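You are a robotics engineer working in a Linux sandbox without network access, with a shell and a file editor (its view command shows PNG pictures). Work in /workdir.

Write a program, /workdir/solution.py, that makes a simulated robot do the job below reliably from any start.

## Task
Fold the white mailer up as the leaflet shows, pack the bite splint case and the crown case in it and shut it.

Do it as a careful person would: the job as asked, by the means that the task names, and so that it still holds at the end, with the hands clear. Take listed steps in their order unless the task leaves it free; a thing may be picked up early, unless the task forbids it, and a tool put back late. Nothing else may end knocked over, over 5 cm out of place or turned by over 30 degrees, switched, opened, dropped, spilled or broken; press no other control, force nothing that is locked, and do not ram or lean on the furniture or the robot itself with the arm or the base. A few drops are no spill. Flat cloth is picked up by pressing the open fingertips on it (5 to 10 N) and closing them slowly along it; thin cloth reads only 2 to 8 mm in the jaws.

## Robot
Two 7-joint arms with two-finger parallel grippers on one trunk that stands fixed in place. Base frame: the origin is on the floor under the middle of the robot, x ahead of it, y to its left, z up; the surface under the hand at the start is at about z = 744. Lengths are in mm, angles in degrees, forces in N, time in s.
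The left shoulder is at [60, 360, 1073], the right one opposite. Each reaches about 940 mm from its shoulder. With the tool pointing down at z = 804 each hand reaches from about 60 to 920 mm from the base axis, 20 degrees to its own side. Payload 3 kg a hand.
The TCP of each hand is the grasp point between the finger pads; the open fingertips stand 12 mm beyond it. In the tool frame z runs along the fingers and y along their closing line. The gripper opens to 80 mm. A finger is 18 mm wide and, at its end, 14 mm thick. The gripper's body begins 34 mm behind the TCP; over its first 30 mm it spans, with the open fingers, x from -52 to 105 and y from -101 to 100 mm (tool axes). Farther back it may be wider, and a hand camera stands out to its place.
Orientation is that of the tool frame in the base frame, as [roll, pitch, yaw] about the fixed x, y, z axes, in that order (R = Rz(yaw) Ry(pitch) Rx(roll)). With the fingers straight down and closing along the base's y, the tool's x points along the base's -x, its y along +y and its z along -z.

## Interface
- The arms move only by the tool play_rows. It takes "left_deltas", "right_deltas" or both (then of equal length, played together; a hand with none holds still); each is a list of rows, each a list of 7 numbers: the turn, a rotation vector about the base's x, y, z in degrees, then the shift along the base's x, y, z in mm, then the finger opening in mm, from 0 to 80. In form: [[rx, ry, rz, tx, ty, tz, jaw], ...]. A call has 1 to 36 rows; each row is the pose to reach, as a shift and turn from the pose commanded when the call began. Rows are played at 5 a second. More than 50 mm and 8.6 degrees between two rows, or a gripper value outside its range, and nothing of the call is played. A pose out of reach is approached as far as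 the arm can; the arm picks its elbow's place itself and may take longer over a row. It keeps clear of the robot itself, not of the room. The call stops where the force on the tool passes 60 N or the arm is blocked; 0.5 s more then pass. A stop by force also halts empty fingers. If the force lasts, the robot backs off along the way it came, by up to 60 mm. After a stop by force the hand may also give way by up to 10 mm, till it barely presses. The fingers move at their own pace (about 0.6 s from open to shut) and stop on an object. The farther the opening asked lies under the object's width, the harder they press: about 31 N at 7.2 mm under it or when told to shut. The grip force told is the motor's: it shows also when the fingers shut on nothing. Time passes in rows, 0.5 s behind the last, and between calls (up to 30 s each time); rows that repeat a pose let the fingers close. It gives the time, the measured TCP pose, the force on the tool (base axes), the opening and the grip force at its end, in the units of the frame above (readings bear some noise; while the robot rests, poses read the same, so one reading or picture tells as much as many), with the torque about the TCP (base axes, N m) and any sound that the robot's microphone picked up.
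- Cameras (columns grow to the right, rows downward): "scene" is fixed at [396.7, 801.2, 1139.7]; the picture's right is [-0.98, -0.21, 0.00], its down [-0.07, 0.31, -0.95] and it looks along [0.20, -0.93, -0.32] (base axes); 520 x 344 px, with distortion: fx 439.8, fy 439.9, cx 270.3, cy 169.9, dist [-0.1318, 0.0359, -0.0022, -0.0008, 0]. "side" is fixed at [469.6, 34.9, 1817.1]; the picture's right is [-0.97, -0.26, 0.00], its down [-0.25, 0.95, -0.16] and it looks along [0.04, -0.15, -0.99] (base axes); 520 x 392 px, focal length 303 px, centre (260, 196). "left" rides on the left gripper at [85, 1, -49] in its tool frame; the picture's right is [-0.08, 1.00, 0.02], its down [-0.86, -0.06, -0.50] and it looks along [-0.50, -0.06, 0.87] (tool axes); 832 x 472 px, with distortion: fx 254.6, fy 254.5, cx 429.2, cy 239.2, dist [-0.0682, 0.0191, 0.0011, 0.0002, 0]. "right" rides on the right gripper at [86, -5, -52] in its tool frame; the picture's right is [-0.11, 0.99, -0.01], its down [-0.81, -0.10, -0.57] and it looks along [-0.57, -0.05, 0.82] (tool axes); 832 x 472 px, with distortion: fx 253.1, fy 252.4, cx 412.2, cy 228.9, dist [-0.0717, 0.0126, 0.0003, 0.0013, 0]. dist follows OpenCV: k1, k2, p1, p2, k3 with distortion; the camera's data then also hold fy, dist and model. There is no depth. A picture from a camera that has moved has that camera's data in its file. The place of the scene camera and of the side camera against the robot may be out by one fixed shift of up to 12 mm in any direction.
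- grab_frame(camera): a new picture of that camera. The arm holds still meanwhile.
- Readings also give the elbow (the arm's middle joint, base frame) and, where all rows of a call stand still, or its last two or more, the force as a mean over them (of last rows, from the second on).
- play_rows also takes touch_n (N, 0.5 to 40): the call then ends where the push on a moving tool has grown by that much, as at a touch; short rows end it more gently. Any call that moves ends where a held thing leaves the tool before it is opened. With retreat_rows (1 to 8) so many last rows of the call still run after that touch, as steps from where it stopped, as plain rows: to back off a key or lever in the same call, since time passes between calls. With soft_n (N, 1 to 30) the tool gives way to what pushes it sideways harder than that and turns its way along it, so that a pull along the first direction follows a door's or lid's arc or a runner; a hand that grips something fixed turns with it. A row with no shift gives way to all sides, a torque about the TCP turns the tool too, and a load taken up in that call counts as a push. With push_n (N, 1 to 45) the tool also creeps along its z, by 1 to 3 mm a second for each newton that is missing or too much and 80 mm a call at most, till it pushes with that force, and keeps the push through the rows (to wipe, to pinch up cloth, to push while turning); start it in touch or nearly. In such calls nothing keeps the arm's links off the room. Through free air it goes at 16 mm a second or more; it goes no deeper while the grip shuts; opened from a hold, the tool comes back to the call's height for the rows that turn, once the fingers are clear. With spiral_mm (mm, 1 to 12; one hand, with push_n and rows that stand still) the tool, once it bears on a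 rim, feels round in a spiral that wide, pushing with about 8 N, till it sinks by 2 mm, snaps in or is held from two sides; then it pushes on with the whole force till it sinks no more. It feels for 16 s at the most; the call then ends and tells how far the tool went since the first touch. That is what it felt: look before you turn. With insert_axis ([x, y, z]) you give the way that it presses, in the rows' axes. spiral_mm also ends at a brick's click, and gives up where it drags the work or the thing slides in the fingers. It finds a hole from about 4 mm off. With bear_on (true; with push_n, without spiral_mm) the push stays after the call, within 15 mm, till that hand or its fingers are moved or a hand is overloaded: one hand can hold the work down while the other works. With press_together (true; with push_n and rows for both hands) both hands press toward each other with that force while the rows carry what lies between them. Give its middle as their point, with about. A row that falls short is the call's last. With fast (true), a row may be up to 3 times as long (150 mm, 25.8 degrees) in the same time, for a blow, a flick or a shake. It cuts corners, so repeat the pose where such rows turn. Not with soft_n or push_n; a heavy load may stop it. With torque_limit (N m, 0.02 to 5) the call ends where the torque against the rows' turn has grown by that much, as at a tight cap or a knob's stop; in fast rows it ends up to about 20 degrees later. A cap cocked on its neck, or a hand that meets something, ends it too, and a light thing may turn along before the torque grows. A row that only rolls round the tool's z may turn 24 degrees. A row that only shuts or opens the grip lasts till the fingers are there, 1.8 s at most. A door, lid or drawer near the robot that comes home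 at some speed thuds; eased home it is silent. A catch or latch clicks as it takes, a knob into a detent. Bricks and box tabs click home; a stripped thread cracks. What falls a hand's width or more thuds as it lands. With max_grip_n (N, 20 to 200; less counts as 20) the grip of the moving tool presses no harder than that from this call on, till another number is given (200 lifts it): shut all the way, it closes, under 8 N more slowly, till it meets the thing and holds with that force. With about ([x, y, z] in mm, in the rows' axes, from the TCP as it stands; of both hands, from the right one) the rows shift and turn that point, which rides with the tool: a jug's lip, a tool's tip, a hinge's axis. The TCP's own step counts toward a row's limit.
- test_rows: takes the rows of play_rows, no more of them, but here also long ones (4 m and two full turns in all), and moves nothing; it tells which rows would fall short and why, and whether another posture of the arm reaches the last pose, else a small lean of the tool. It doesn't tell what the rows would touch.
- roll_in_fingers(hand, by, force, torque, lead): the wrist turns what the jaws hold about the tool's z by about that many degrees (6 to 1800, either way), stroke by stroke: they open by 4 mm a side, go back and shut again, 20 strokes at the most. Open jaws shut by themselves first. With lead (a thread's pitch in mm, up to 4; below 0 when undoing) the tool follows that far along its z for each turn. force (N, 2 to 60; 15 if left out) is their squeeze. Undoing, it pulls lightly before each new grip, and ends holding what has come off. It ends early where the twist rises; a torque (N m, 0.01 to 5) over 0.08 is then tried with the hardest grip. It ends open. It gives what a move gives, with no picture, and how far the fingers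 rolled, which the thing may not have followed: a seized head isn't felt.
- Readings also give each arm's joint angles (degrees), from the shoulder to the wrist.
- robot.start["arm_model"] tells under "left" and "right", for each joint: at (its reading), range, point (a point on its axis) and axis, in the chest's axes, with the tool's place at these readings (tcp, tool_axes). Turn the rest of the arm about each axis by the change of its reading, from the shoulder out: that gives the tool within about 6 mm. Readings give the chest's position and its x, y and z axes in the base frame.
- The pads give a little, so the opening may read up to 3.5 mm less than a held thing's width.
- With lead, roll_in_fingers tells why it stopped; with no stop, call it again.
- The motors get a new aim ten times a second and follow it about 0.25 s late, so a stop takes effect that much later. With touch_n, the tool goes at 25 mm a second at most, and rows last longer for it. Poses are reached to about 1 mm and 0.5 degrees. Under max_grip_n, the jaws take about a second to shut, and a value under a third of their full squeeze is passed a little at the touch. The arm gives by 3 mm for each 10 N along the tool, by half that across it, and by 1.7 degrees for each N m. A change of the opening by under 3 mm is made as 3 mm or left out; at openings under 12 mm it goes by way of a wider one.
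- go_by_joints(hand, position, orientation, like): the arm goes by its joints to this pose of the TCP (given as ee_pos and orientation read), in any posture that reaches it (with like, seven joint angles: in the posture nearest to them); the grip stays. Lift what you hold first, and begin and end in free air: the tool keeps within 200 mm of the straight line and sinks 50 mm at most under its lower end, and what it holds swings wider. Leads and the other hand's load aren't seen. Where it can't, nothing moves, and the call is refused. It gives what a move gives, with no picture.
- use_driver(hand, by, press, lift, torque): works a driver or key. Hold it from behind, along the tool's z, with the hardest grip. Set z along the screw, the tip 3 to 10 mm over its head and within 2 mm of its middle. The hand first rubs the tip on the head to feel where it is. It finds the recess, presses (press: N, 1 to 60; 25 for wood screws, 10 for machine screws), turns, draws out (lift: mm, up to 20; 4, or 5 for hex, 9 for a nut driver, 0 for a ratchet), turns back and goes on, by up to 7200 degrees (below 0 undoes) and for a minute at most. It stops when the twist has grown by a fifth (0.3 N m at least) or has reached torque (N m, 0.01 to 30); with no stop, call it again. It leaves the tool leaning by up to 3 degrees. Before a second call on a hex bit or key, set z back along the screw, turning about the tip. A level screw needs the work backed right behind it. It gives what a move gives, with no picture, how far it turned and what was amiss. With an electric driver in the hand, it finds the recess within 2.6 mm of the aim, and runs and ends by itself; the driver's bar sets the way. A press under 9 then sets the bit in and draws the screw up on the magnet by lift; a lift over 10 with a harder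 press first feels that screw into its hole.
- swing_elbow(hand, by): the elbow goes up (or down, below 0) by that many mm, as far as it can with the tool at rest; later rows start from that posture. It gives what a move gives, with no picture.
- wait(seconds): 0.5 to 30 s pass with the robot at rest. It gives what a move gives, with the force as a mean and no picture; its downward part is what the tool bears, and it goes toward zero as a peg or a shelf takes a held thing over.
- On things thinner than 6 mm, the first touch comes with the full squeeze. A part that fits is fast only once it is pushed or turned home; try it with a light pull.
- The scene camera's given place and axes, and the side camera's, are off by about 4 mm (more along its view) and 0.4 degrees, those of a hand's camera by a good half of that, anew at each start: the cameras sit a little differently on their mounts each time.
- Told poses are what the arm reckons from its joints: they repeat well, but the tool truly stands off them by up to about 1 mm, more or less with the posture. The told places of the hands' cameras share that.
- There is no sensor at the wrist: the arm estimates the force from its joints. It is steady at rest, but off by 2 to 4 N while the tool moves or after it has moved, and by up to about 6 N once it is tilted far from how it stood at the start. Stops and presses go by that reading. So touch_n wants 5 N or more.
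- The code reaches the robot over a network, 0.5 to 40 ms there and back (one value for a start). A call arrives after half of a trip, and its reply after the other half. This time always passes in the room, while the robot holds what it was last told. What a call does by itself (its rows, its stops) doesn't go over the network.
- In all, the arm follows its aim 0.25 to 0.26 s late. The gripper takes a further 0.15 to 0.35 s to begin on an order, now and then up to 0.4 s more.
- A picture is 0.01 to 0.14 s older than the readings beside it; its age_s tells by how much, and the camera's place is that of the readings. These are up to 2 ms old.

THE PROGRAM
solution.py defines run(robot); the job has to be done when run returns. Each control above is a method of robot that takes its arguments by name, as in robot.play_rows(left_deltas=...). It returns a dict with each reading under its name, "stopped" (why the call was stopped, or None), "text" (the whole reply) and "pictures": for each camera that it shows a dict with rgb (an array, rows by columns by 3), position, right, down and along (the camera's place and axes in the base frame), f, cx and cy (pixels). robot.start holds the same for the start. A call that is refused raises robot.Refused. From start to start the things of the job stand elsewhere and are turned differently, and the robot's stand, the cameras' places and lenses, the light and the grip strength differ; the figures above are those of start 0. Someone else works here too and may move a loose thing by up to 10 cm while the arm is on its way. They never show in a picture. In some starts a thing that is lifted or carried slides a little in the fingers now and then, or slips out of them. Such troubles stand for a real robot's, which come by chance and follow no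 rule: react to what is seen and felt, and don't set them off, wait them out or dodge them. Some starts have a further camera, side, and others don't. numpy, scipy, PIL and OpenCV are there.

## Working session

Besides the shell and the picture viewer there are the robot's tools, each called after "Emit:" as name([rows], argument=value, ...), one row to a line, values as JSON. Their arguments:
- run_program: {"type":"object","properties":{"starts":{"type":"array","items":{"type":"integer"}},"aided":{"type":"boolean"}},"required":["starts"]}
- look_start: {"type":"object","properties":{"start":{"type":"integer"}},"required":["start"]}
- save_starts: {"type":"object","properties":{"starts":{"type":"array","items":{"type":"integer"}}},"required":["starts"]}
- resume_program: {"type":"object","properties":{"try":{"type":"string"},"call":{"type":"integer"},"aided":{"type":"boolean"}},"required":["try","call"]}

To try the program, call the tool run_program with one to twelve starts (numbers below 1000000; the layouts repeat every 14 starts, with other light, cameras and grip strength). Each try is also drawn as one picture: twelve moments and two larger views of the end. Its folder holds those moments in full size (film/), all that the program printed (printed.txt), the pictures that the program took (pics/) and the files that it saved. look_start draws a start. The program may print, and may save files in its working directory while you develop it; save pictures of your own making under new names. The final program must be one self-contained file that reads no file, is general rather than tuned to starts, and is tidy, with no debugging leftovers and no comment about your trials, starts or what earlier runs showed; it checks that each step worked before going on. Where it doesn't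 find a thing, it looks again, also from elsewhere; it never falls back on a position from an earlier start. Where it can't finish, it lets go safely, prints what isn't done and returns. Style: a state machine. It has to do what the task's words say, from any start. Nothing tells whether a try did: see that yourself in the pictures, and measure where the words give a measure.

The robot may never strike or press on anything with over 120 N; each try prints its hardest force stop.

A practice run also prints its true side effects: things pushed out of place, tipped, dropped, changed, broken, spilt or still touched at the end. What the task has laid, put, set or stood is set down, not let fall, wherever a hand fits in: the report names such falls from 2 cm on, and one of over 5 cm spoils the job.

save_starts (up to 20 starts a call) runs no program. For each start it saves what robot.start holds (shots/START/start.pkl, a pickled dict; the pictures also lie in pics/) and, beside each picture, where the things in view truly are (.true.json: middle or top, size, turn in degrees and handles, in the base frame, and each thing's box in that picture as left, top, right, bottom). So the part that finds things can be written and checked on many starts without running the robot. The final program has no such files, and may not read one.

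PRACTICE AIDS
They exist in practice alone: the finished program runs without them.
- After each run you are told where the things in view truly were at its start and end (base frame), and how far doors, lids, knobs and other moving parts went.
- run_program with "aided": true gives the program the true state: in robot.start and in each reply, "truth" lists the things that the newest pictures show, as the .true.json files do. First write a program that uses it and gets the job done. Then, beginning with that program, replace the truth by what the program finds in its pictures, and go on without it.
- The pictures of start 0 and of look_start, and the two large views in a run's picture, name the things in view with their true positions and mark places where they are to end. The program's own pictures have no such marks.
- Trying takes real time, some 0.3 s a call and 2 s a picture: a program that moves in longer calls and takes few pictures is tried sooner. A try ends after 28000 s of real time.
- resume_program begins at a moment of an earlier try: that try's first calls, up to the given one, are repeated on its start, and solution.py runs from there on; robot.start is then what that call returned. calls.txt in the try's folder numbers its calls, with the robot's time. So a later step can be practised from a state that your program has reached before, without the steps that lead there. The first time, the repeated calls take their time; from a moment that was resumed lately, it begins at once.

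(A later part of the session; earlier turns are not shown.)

Emit:
run_program(starts=[5,3], aided=true)

```text
start 5: the program ran to its end; ended at 563 s after 245 calls; force stops 1, the hardest at 69 N; side effects: mailer left side is still touched; mailer left inner is still touched; picture: runs/049_start5/film.png
truly, at the start (base frame, mm): white mailer middle [614.0, 45.0, 750.0], turned -156.0 degrees; bite splint case middle [566.0, -358.0, 759.0], turned 80.0 degrees; white mailer inside top [616.0, 41.0, 752.0], turned -156.0 degrees; crown case middle [642.0, 339.0, 758.0], turned -21.0 degrees; white mailer right lid wing middle [594.0, -156.0, 750.0], turned to 0.0 degrees (shut 90.0, open 0.0); white mailer right back ear middle [549.0, -79.0, 750.0], turned to 0.0 degrees (shut 90.0, open 0.0); white mailer right inner wall middle [441.0, -33.0, 750.0], turned to -0.0 degrees (shut 90.0, open 0.0); white mailer right wall top middle [473.0, -18.0, 750.0], turned to -0.0 degrees (shut 90.0, open 0.0); white mailer left front ear middle [679.0, 169.0, 750.0], turned to -0.0 degrees (shut 90.0, open 0.0); white mailer right outer wall middle [504.0, -4.0, 750.0], turned to -0.0 degrees (shut 90.0, open 0.0); white mailer front wall middle [578.0, 125.0, 750.0], turned to 0.0 degrees (shut 90.0, open 0.0); white mailer lid middle [685.0, -114.0, 750.0], turned to -0.0 degrees (shut 90.0, open 0.0); white mailer back wall middle [650.0, -35.0, 750.0], turned to -0.0 degrees (shut 90.0, open 0.0); white mailer tuck flap middle [719.0, -189.0, 750.0], turned to -0.0 degrees (shut 90.0, open 0.0); white mailer left outer wall middle [723.0, 94.0, 750.0], turned to -0.0 degrees (shut 90.0, open 0.0); white mailer left wall top middle [755.0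, 109.0, 750.0], turned to 0.0 degrees (shut 90.0, open 0.0)
truly, at the end (base frame, mm): white mailer middle [280.0, 59.0, 976.0], turned -121.0 degrees; bite splint case middle [566.0, -358.0, 759.0], turned 80.0 degrees; white mailer inside top [284.0, 57.0, 977.0], turned -121.0 degrees; crown case middle [642.0, 339.0, 758.0], turned -21.0 degrees; white mailer left inner wall middle [323.0, 129.0, 1010.0], turned to 105.8 degrees (shut 90.0, open 0.0); white mailer left outer wall middle [326.0, 134.0, 1008.0], turned to 89.8 degrees (shut 90.0, open 0.0); white mailer left wall top middle [325.0, 131.0, 1041.0], turned to 74.4 degrees (shut 90.0, open 0.0); white mailer left front ear middle [295.0, 149.0, 1010.0], turned to 89.5 degrees (shut 90.0, open 0.0); white mailer left back ear middle [355.0, 113.0, 1009.0], turned to 89.5 degrees (shut 90.0, open 0.0); white mailer front wall middle [230.0, 88.0, 1008.0], turned to 85.8 degrees (shut 90.0, open 0.0); white mailer left lid wing middle [395.0, 106.0, 1092.0], turned to 0.1 degrees (shut 90.0, open 0.0); white mailer back wall middle [333.0, 27.0, 1005.0], turned to 82.6 degrees (shut 90.0, open 0.0); white mailer lid middle [344.0, 20.0, 1090.0], turned to 0.6 degrees (shut 90.0, open 0.0); white mailer right front ear middle [207.0, -1.0, 1007.0], turned to 80.6 degrees (shut 90.0, open 0.0); white mailer right back ear middle [267.0, -37.0, 1006.0], turned to 79.8 degrees (shut 90.0, open 0.0); white mailer right lid wing middle [293.0, -67.0, 1090.0], turned to 0.1 degrees (shut 90.0, open 0.0)
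truly, parts that move: white mailer right lid wing turns from 90 (shut) to 0 (open) degrees: 0 at the start, 0 to 0.1 on the way, 0.1 at the end; white mailer right back ear turns from 90 (shut) to 0 (open) degrees: 0 at the start, 0 to 157.3 on the way, 79.8 at the end; white mailer right inner wall turns from 90 (shut) to 0 (open) degrees: -0 at the start, -0 to 3.9 on the way, 1.8 at the end; white mailer right wall top turns from 90 (shut) to 0 (open) degrees: -0 at the start, -0.4 to 5.7 on the way, 1.8 at the end; white mailer left front ear turns from 90 (shut) to 0 (open) degrees: -0 at the start, -0 to 157.4 on the way, 89.5 at the end; white mailer right outer wall turns from 90 (shut) to 0 (open) degrees: -0 at the start, -121.3 to 15 on the way, -121.3 at the end; white mailer front wall turns from 90 (shut) to 0 (open) degrees: 0 at the start, 0 to 92.4 on the way, 85.8 at the end; white mailer lid turns from 90 (shut) to 0 (open) degrees: -0 at the start, -1.2 to 0.6 on the way, 0.6 at the end

start 3: the program ran to its end; ended at 774 s after 300 calls; force stops 0; side effects: none; picture: runs/049_start3/film.png
truly, at the start (base frame, mm): white mailer middle [579.0, 277.0, 737.0], turned -147.0 degrees; bite splint case middle [619.0, 537.0, 745.0], turned -104.0 degrees; white mailer inside top [581.0, 274.0, 738.0], turned -147.0 degrees; crown case middle [827.0, -56.0, 744.0], turned -171.0 degrees; steriliser box middle [518.0, 888.0, 768.0], turned 1.0 degrees
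truly, at the end (base frame, mm): white mailer middle [608.0, 68.0, 737.0], turned -91.0 degrees; bite splint case middle [619.0, 537.0, 745.0], turned -104.0 degrees; white mailer inside top [612.0, 68.0, 738.0], turned -91.0 degrees; crown case middle [782.0, -176.0, 744.0], turned -171.0 degrees; white mailer right back ear middle [693.0, -17.0, 762.0], turned to 94.5 degrees (shut 90.0, open 0.0); white mailer left back ear middle [696.0, 176.0, 737.0], turned to 0.0 degrees (shut 90.0, open 0.0); white mailer right wall top middle [605.0, -87.0, 737.0], turned to 0.0 degrees (shut 90.0, open 0.0); white mailer right inner wall middle [605.0, -121.0, 737.0], turned to -0.0 degrees (shut 90.0, open 0.0); white mailer left inner wall middle [611.0, 257.0, 737.0], turned to -0.0 degrees (shut 90.0, open 0.0); white mailer left wall top middle [610.0, 223.0, 737.0], turned to 0.0 degrees (shut 90.0, open 0.0); white mailer right outer wall middle [606.0, -52.0, 737.0], turned to -0.0 degrees (shut 90.0, open 0.0); white mailer left outer wall middle [610.0, 188.0, 737.0], turned to -0.0 degrees (shut 90.0, open 0.0); white mailer right lid wing middle [781.0, -35.0, 737.0], turned to 0.1 degrees (shut 90.0, open 0.0); white mailer left lid wing middle [784.0, 165.0, 737.0], turned to 0.2 degrees (shut 90.0, open 0.0); white mailer right front ear middle [520.0, -14.0, 762.0], turned to 94.0 degrees (shut 90.0, open 0.0); white mailer left front ear middle [523.0, 152.0, 762.0], turned to 93.5 degrees (shut 90.0, open 0.0)
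truly, parts that move: white mailer back wall turns from 90 (shut) to 0 (open) degrees: -0 at the start, -0 to -0 on the way, -0 at the end; white mailer right back ear turns from 90 (shut) to 0 (open) degrees: 0 at the start, 0 to 159.2 on the way, 94.5 at the end; white mailer right outer wall turns from 90 (shut) to 0 (open) degrees: -0 at the start, -0 to -0 on the way, -0 at the end; white mailer front wall turns from 90 (shut) to 0 (open) degrees: 0 at the start, 0 to 0 on the way, -0 at the end; white mailer lid turns from 90 (shut) to 0 (open) degrees: -0 at the start, -0 to -0 on the way, 0 at the end; white mailer right wall top turns from 90 (shut) to 0 (open) degrees: -0 at the start, -0 to 0.1 on the way, 0 at the end; white mailer left back ear turns from 90 (shut) to 0 (open) degrees: 0 at the start, 0 to 0.2 on the way, 0 at the end; white mailer left outer wall turns from 90 (shut) to 0 (open) degrees: -0 at the start, -0 to -0 on the way, -0 at the end
```

```bash
cd /workdir && ./lg 2
```

```text
#### 049_start3
 [survey 0 t0]
  case bite  err -1.3,-6.2 y1 -2.6,1.3
  case crown err -6.2,0.6 y-2 -3.0,-6.0
  plan 102 590,30,738 from 574,277,738 -147 @-3.8,2.5,-2.8 y0.3 {'crown': '776,-176'}
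  case crown err -5.9,1.0 y-0 -3.5,-6.2 [survey 20 t36]
  case bite  err -1.3,-6.5 y-0 -2.9,1.5
  case crown err -6.3,1.6 y-2 -2.7,-8.2
  plan 82 590,30,738 from 574,277,738 -147 @-4.0,2.3,-2.8 y0.3 {} [survey 36 t72]
  plan 30 590,30,735 from 588,32,735 -90 @0.6,3.1,0.5 y0.2 {} [calibrate 42 t78] [crease_ears 64 t122] .1195 .1255 .1385 .1395 .1530
  measure right back ear 105.0 94.7 .1615
  measure right back ear 109.0 94.6
crease ears: an ear does not stay up [crease_ears 176 t436] .1600
  measure right back ear 106.0 94.6 .1645
  measure right back ear 107.0 94.6
  look 221 moved -4.7,2.0 -0.2 L 1665 @-0.0,1.7,0.3 y-0.4
  measure right back ear 107.0 94.6
crease ears: an ear does not stay up [crease_ears 238 t605] .1605
  measure right back ear 108.0 94.6 .1645
  measure right back ear 106.0 94.6 .1650
  measure right back ear 107.0 94.5
crease ears: an ear does not stay up
Not done: the step 'crease ears' and all that follows it. The mailer is not packed and shut.
END t774 bite  -474,7,10 y-13 crown 237,180,9 y10

#### 049_start5
 [survey 0 t0]
  plan 151 590,30,749 from 615,46,749 -156 @1.7,0.4,-0.9 y-0.3 {} [survey 16 t33]
  plan 30 590,30,749 from 593,30,749 -90 @0.3,-1.9,-0.5 y-0.1 {} [calibrate 22 t38] [crease_ears 44 t82] .1230 .1345 .1465 .1535 .1640
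  measure left back ear 89.0 95.3
  measure right back ear 101.0 93.3 [raise_front_wall 121 t292] .1220
  look 140 moved 0.4,1.8 -0.2 L 665 @-0.5,0.0,0.1 y0.3 F=26
  look 157 moved 1.0,1.1 0.3 L 1360 @-0.3,-0.0,0.1 y-0.1 F=54 [raise_back_wall 157 t370]
  look 160 moved 0.3,0.3 -0.1 L 955 @-0.6,-0.3,0.1 y0.1 F=54
  look 174 moved -1.1,0.2 1.0 L 550 @0.5,-1.5,0.1 y0.0 F=54 B=15
  look 186 moved -0.0,0.3 0.1 L 530 @-0.4,-1.8,0.1 y-0.1 F=54 B=24
  look 197 moved 0.0,-0.5 -0.9 L 695 @-0.4,-0.3,0.1 y0.8 F=54 B=87 [roll_first_side 203 t478]
  look 205 moved -1.1,-1.1 0.2 L 590 @0.7,0.8,0.1 y0.6 F=92 B=87
  side left flat [580, 1991, 2157] [84.0, 86.0]
  NOTE 217 roll_over:1132 stopped in row 9 (left hand): the held thing left the tool
  NOTE 223 press_tabs_home:1144 stopped in row 6 (left hand): the held thing left the tool
  NOTE 227 press_tabs_home:1143 heard: click, click
  NOTE 227 press_tabs_home:1143 stopped in row 11 (left hand): the force on the tool passed its limit at 69 N (the readings are from after the stop)
rolling the left wall: stopped in row 11 (left hand): the force on the tool passed its limit at 69 N (the readings are from after the stop)
  NOTE 230 go_home:726 stopped in row 1 (left hand): the held thing left the tool
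  look 234 moved -22.9,-86.5 28.8 L 230 @-101.0,-31.4,226.1 y-88.1 TILT2 F=86 B=83 RFe=81 RBe=80 Lt=75 Li=105
  side left rolled [885, 836, 737] [54.0, 90.0] [roll_second_side 236 t554]
  look 239 moved 0.0,0.0 0.0 L 170 @-97.5,-162.7,225.1 y-60.1 TILT2 F=86 B=83 RFe=81 RBe=80 Lt=75 Li=106
roll second side: the mailer is not where it was [roll_second_side 239 t557]
  look 242 moved 0.0,0.0 0.0 L 175 @-95.7,-163.7,226.1 y-60.1 TILT2 F=86 B=83 RFe=81 RBe=80 Lt=75 Li=106
roll second side: the mailer is not where it was [roll_second_side 242 t560]
  look 245 moved 0.0,0.0 0.0 L 165 @-96.6,-163.2,226.1 y-60.1 TILT2 F=86 B=83 RFe=81 RBe=80 Lt=74 Li=106
roll second side: the mailer is not where it was
Not done: the step 'roll second side' and all that follows it. The mailer is not packed and shut.
END t562 F=86 B=83 RFe=81 RBe=80 Lt=74 Li=106 bite  407,-116,11 y-39 crown -165,289,10 y40
```

```bash
cd /workdir && ls && wc -l p/*.py && cat p/a_head.py p/b_model.py
```

```text
L
__pycache__
add1.py
add2.py
cam.py
e1.py
e2.py
e3.py
e4.py
e5.py
ed.py
geo.py
lg
looks.py
mk
mont.py
old
over.py
p
pics
runs
shots
solution.py
src
start0
t.py
t2.py
tab.py
tab2.py
tr
v
vt.py
   65 p/a_head.py
   82 p/b_model.py
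  253 p/c_vision.py
  116 p/d_plan.py
  143 p/e_arms.py
  649 p/f_job.py
   89 p/z_dev.py
 1397 total
"""Fold the white mailer, pack the bite splint case and the crown case in it, and shut it.

A state machine (class Job) works through the leaflet's steps with both hands. The hand
cameras find the mailer and the cases anew before each step and check the step afterwards.
Card springs back, so a flap that has to stay up by itself is bent well past its place and
held there until the crease has set.

Units are mm, degrees, N and s. The mailer's frame has its origin on the table under the
middle of the floor panel, y toward the lid and z up.
"""
from collections import Counter, namedtuple
from contextlib import suppress
from itertools import product

import cv2
import numpy as np
from scipy import ndimage
from scipy.optimize import least_squares
from scipy.spatial import ConvexHull
from scipy.spatial.transform import Rotation

HANDS = ("left", "right")
OTHER = {"left": "right", "right": "left"}
SIDE = {"left": -1, "right": 1}  # sign of the mailer's x on that hand's side
CASES = ("bite splint case", "crown case")
X, Y, Z = np.eye(3)


class Trouble(Exception):
    """A step did not go as planned."""


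# ---------------------------------------------------------------- geometry

def cos_sin(degrees):
    return np.cos(np.radians(degrees)), np.sin(np.radians(degrees))


def wrap(degrees, period=360):
    return (degrees + period / 2) % period - period / 2


def bearing(vector):
    return np.degrees(np.arctan2(vector[1], vector[0]))


def unit(vectors):
    return vectors / np.maximum(np.linalg.norm(vectors, axis=-1, keepdims=True), 1e-9)


def turn(axis, degrees):
    return Rotation.from_rotvec(np.multiply(axis, degrees), degrees=True).as_matrix()


def grid(xs, ys, z):
    """Points of a level grid, as an array of len(xs) by len(ys) by 3."""
    return np.stack(np.meshgrid(xs, ys, [float(z)], indexing="ij"), axis=-1)[:, :, 0]


def outside_by(points, outline):
    """How far each point lies outside the convex hull of outline, seen from above."""
    sides = ConvexHull(np.asarray(outline)[:, :2]).equations
    return (np.asarray(points)[..., :2] @ sides[:, :2].T + sides[:, 2]).max(axis=-1)


# ---------------------------------------------------------------- the mailer

CARD = 3.0  # thickness; the creases lie in the card's middle plane


def cutting_pattern():
    """name: (parent panel, point on the crease, crease direction, corners when flat)."""
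    def both_halves(half):
        return half + [(-x, y) for x, y in reversed(half)]

    panels = {
        "floor": (None, None, None, both_halves([(88.3, -56.5), (88.3, 56.5)])),
        "front wall": ("floor", (0, -56.5), -X, both_halves([(85, -119.3), (85, -56.5)])),
        "back wall": ("floor", (0, 56.5), X, both_halves([(85, 56.5), (85, 119.3)])),
        "lid": ("back wall", (0, 119.3), X, both_halves([(77, 119.3), (77, 229.1)])),
        "tuck flap": ("lid", (0, 229.1), X, both_halves([(71.5, 229.1), (71.5, 266), (65.5, 278.5), (53, 284.5)])),
    }
    ear = [(85, 59.5), (136, 59.5), (136, 102), (112, 116), (85, 118)]
    wing = [(77, 121.5), (95, 127.5), (114, 145), (129.5, 168), (129.5, 203), (77, 222)]
    tabbed = [(158.2, -53), (218.5, -50.5), (218.5, -40), (221.2, -39), (221.2, -20), (218.5, -19)]
    for hand, s in SIDE.items():
        for name, parent, corners in (
                ("outer wall", "floor", [(88.3, -57), (151.3, -57), (151.3, 57), (88.3, 57)]),
                ("wall top", f"{hand} outer wall", [(151.3, -53), (158.2, -53), (158.2, 53), (151.3, 53)]),
                ("inner wall", f"{hand} wall top", tabbed + [(x, -y) for x, y in reversed(tabbed)]),
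                ("front ear", "front wall", [(x, -y) for x, y in reversed(ear)]),
                ("back ear", "back wall", ear),
                ("wing", "lid", wing)):
            panels[f"{hand} {name}"] = (parent, (s * corners[0][0], 0), -s * Y,
                                        [(s * x, y) for x, y in corners][::s])
    return panels


PANELS = cutting_pattern()
BLANK = np.array([(x, y, 0) for *_, corners in PANELS.values() for x, y in corners])


class Mailer:
    """Where the mailer is believed to be, and how far each crease is bent."""

    def __init__(self, origin, yaw, angles=()):
        self.origin, self.yaw, self.angles = np.array(origin, float), yaw, dict(angles)

    @property
    def axes(self):
        return turn(Z, self.yaw)

    def to_base(self, points):
        return self.origin + np.asarray(points, float) @ self.axes.T

    def from_base(self, points):
        return (points - self.origin) @ self.axes

    def bent(self, panel, angle):
        return Mailer(self.origin, self.yaw, {**self.angles, panel: angle})

    def lies_flat(self, panel):
        return panel == "floor" or not self.angles.get(panel) and self.lies_flat(PANELS[panel][0])

    def folded(self, panel, flat_points, z=CARD / 2):
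        """Carry points of the flat pattern along with their panel; gives the mailer's frame."""
        points = np.column_stack([flat_points, np.full(len(flat_points), z)])
        while panel != "floor":
            parent, crease, direction, _ = PANELS[panel]
            pivot = np.array([*crease, CARD / 2])
            points = pivot + (points - pivot) @ turn(direction, self.angles.get(panel, 0)).T
            panel = parent
        return points

    def rims(self, panels, spacing, out=0.0, along=0.0, z=CARD / 2):
        """Points spaced along the panels' edges, moved out of the panel and along the edge."""
        points = []
        for panel in panels:
            corners, flat = np.array(PANELS[panel][3]), []
            for a, b in zip(corners, np.roll(corners, -1, axis=0)):
                count, way = round(np.linalg.norm(b - a) / spacing), unit(b - a)
                shift = along * way + out * np.array([way[1], -way[0]])
                flat += [a + (b - a) * (k + 0.5) / count + shift for k in range(count)]
            points.append(self.folded(panel, np.reshape(flat, (-1, 2)), z))
        return np.vstack(points)
```

```bash
cd /workdir && cat p/e_arms.py
```

```text
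# ---------------------------------------------------------------- moving

Waypoint = namedtuple("Waypoint", "place axes jaw", defaults=(None, None, None))  # None: as it is
STAY = Waypoint()
TIP = (0, 0, 12)  # between the fingertips, in the tool's frame
FINGERS_DOWN = np.array([[0, -1, 0], [-1, 0, 0], [0, 0, -1]])  # in the mailer's frame, camera at the front
ELBOW_UP = [10, -1.5, 2, 139, 0, 42.5, -33]


def poser(frame, hand):
    """A maker of waypoints in the mailer's frame. They are written for the right hand and mirrored for the left.

    The tool's point goes to x, y, z. The hand spins about the vertical, then its wrist leans
    outward and tilts toward the lid.
    """
    s = SIDE[hand]

    def at(x, y, z, jaw=None, spin=0, lean=0, tilt=0, point=TIP):
        axes = frame.axes @ turn(X, -tilt) @ turn(Y, s * lean) @ turn(Z, s * spin) @ FINGERS_DOWN
        return Waypoint(frame.to_base([s * x, y, z]) - axes @ np.multiply(point, [1, s, 1]), axes, jaw)

    return at


class Arms:
    """Plays waypoints as rows and keeps track of what the arms were last told."""

    def __init__(self, robot):
        self.robot, self.reading, self.clicks, self.carrying = robot, robot.start, 0, None
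        self.told = {hand: Waypoint(*self.pose(hand), np.clip(self.width(hand), 0, 80)) for hand in HANDS}

    def call(self, control, **arguments):
        try:
            reply = getattr(self.robot, control)(**arguments)
        except self.robot.Refused as refusal:
            raise Trouble(f"the robot refused: {refusal}") from refusal
        if "left_ee_pos" in reply:
            self.reading = reply
        self.clicks += str(reply.get("heard")).count("click")
        return reply

    def pose(self, hand):
        return (np.array(self.reading[f"{hand}_ee_pos"], float),
                Rotation.from_euler("xyz", self.reading[f"{hand}_orientation"], degrees=True).as_matrix())

    def tip(self, hand):
        place, axes = self.pose(hand)
        return place + axes @ TIP

    def width(self, hand):
        return self.reading[f"{hand}_width"]

    def force(self, hand):
        return np.array(self.reading[f"{hand}_contact_force"], float)

    def take_over(self, hand, loaded=False):
        """Go on from the measured pose; a loaded arm was told to be farther in than it is."""
        place, axes = self.pose(hand)
        if loaded:
            place -= axes @ (self.force(hand) @ axes * [0.17, 0.17, 0.33])
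        self.told[hand] = Waypoint(place, axes, self.told[hand].jaw)

    def rows(self, hand, waypoints, step, swing):
        """Split the way into rows. In long steps the jaws go at once, in short ones along with the hand."""
        rows, last = [], self.told[hand]
        for waypoint in waypoints:
            goal = Waypoint(*(old if new is None else new for old, new in zip(last, waypoint)))
            twist = Rotation.from_matrix(goal.axes @ last.axes.T).as_rotvec(degrees=True)
            count = int(np.ceil(max(1, np.linalg.norm(goal.place - last.place) / step, np.linalg.norm(twist) / swing)))
            rows += [Waypoint(last.place + (goal.place - last.place) * part, turn(twist, part) @ last.axes,
                              goal.jaw if step > 8 else last.jaw + (goal.jaw - last.jaw) * part)
                     for part in np.arange(1, count + 1) / count]
            last = goal
        return rows

    def delta(self, hand, row):
        twist = Rotation.from_matrix(row.axes @ self.told[hand].axes.T).as_rotvec(degrees=True)
        return [float(value) for value in (*twist, *(row.place - self.told[hand].place), np.clip(row.jaw, 0, 80))]

    def move_together(self, ways, step=40, swing=8, patience=3, **options):
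        """Move the hands along their waypoints. Tells whether a touch that was asked for ended it."""
        rows = {hand: self.rows(hand, waypoints, step, swing) for hand, waypoints in ways.items()}
        count, done = max(map(len, rows.values())), 0
        rows = {hand: way + way[-1:] * (count - len(way)) for hand, way in rows.items()}
        while done < count:
            deltas = {f"{hand}_deltas": [self.delta(hand, row) for row in way[done:done + 36]]
                      for hand, way in rows.items()}
            reply = self.call("play_rows", **deltas, **options)
            reason = reply["stopped"]
            if reason:
                for hand in rows:
                    self.take_over(hand)
                harmless = "held thing left" in reason or "blocked" in reason and "touch_n" not in options
                if harmless and patience and not self.carrying:  # card slid out of a pinch, or resisted as it should
                    done = min(done + int(reason.split("row ")[1].split()[0]), count - 1)
                    rest = {hand: way[done:] for hand, way in rows.items()}
                    return self.move_together(rest, patience=patience - 1, **options)
                if "touch_n" in options and "held thing left" not in reason:
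                    return True
                raise Trouble(reason)
            done = min(done + 36, count)
            self.told.update({hand: way[done - 1] for hand, way in rows.items()})
            for hand, way in rows.items():
                if "push_n" in options:
                    self.take_over(hand, loaded=True)
                elif f"{hand} hand out of reach" in reply["text"]:
                    self.take_over(hand)
                    if np.linalg.norm(self.told[hand].place - way[done - 1].place) > 6:
                        raise Trouble(f"the {hand} arm does not get there")
        return False

    def move(self, hand, *waypoints, **options):
        return self.move_together({hand: waypoints}, **options)

    def shift(self, hand, by, **options):
        return self.move(hand, Waypoint(self.told[hand].place + by), **options)

    def jaws(self, hand, opening, **options):
        self.move(hand, Waypoint(jaw=opening), **options)

    def push(self, hand, newtons, rows=5, **options):
        self.move(hand, *[STAY] * rows, push_n=newtons, **options)

    def ease_off(self, hand, by=20):
        """End a push by rising slowly."""
        self.take_over(hand, loaded=True)
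        self.shift(hand, by * Z, step=3)
        self.take_over(hand)

    def wait(self, seconds):
        self.call("wait", seconds=seconds)

    def raise_elbow(self, hand):
        """Undo the twist that the arm gathers over time; it would lead the elbow down or toward the other arm."""
        place, axes, _ = self.told[hand]
        if np.abs(np.subtract(self.reading[f"{hand}_joint angles"], ELBOW_UP)[[0, 2]]).max() > 25:
            with suppress(Trouble):
                self.call("go_by_joints", hand=hand, position=place.tolist(), like=ELBOW_UP,
                          orientation=Rotation.from_matrix(axes).as_euler("xyz", degrees=True).tolist())
            self.wait(0.5)
        self.take_over(hand)
```

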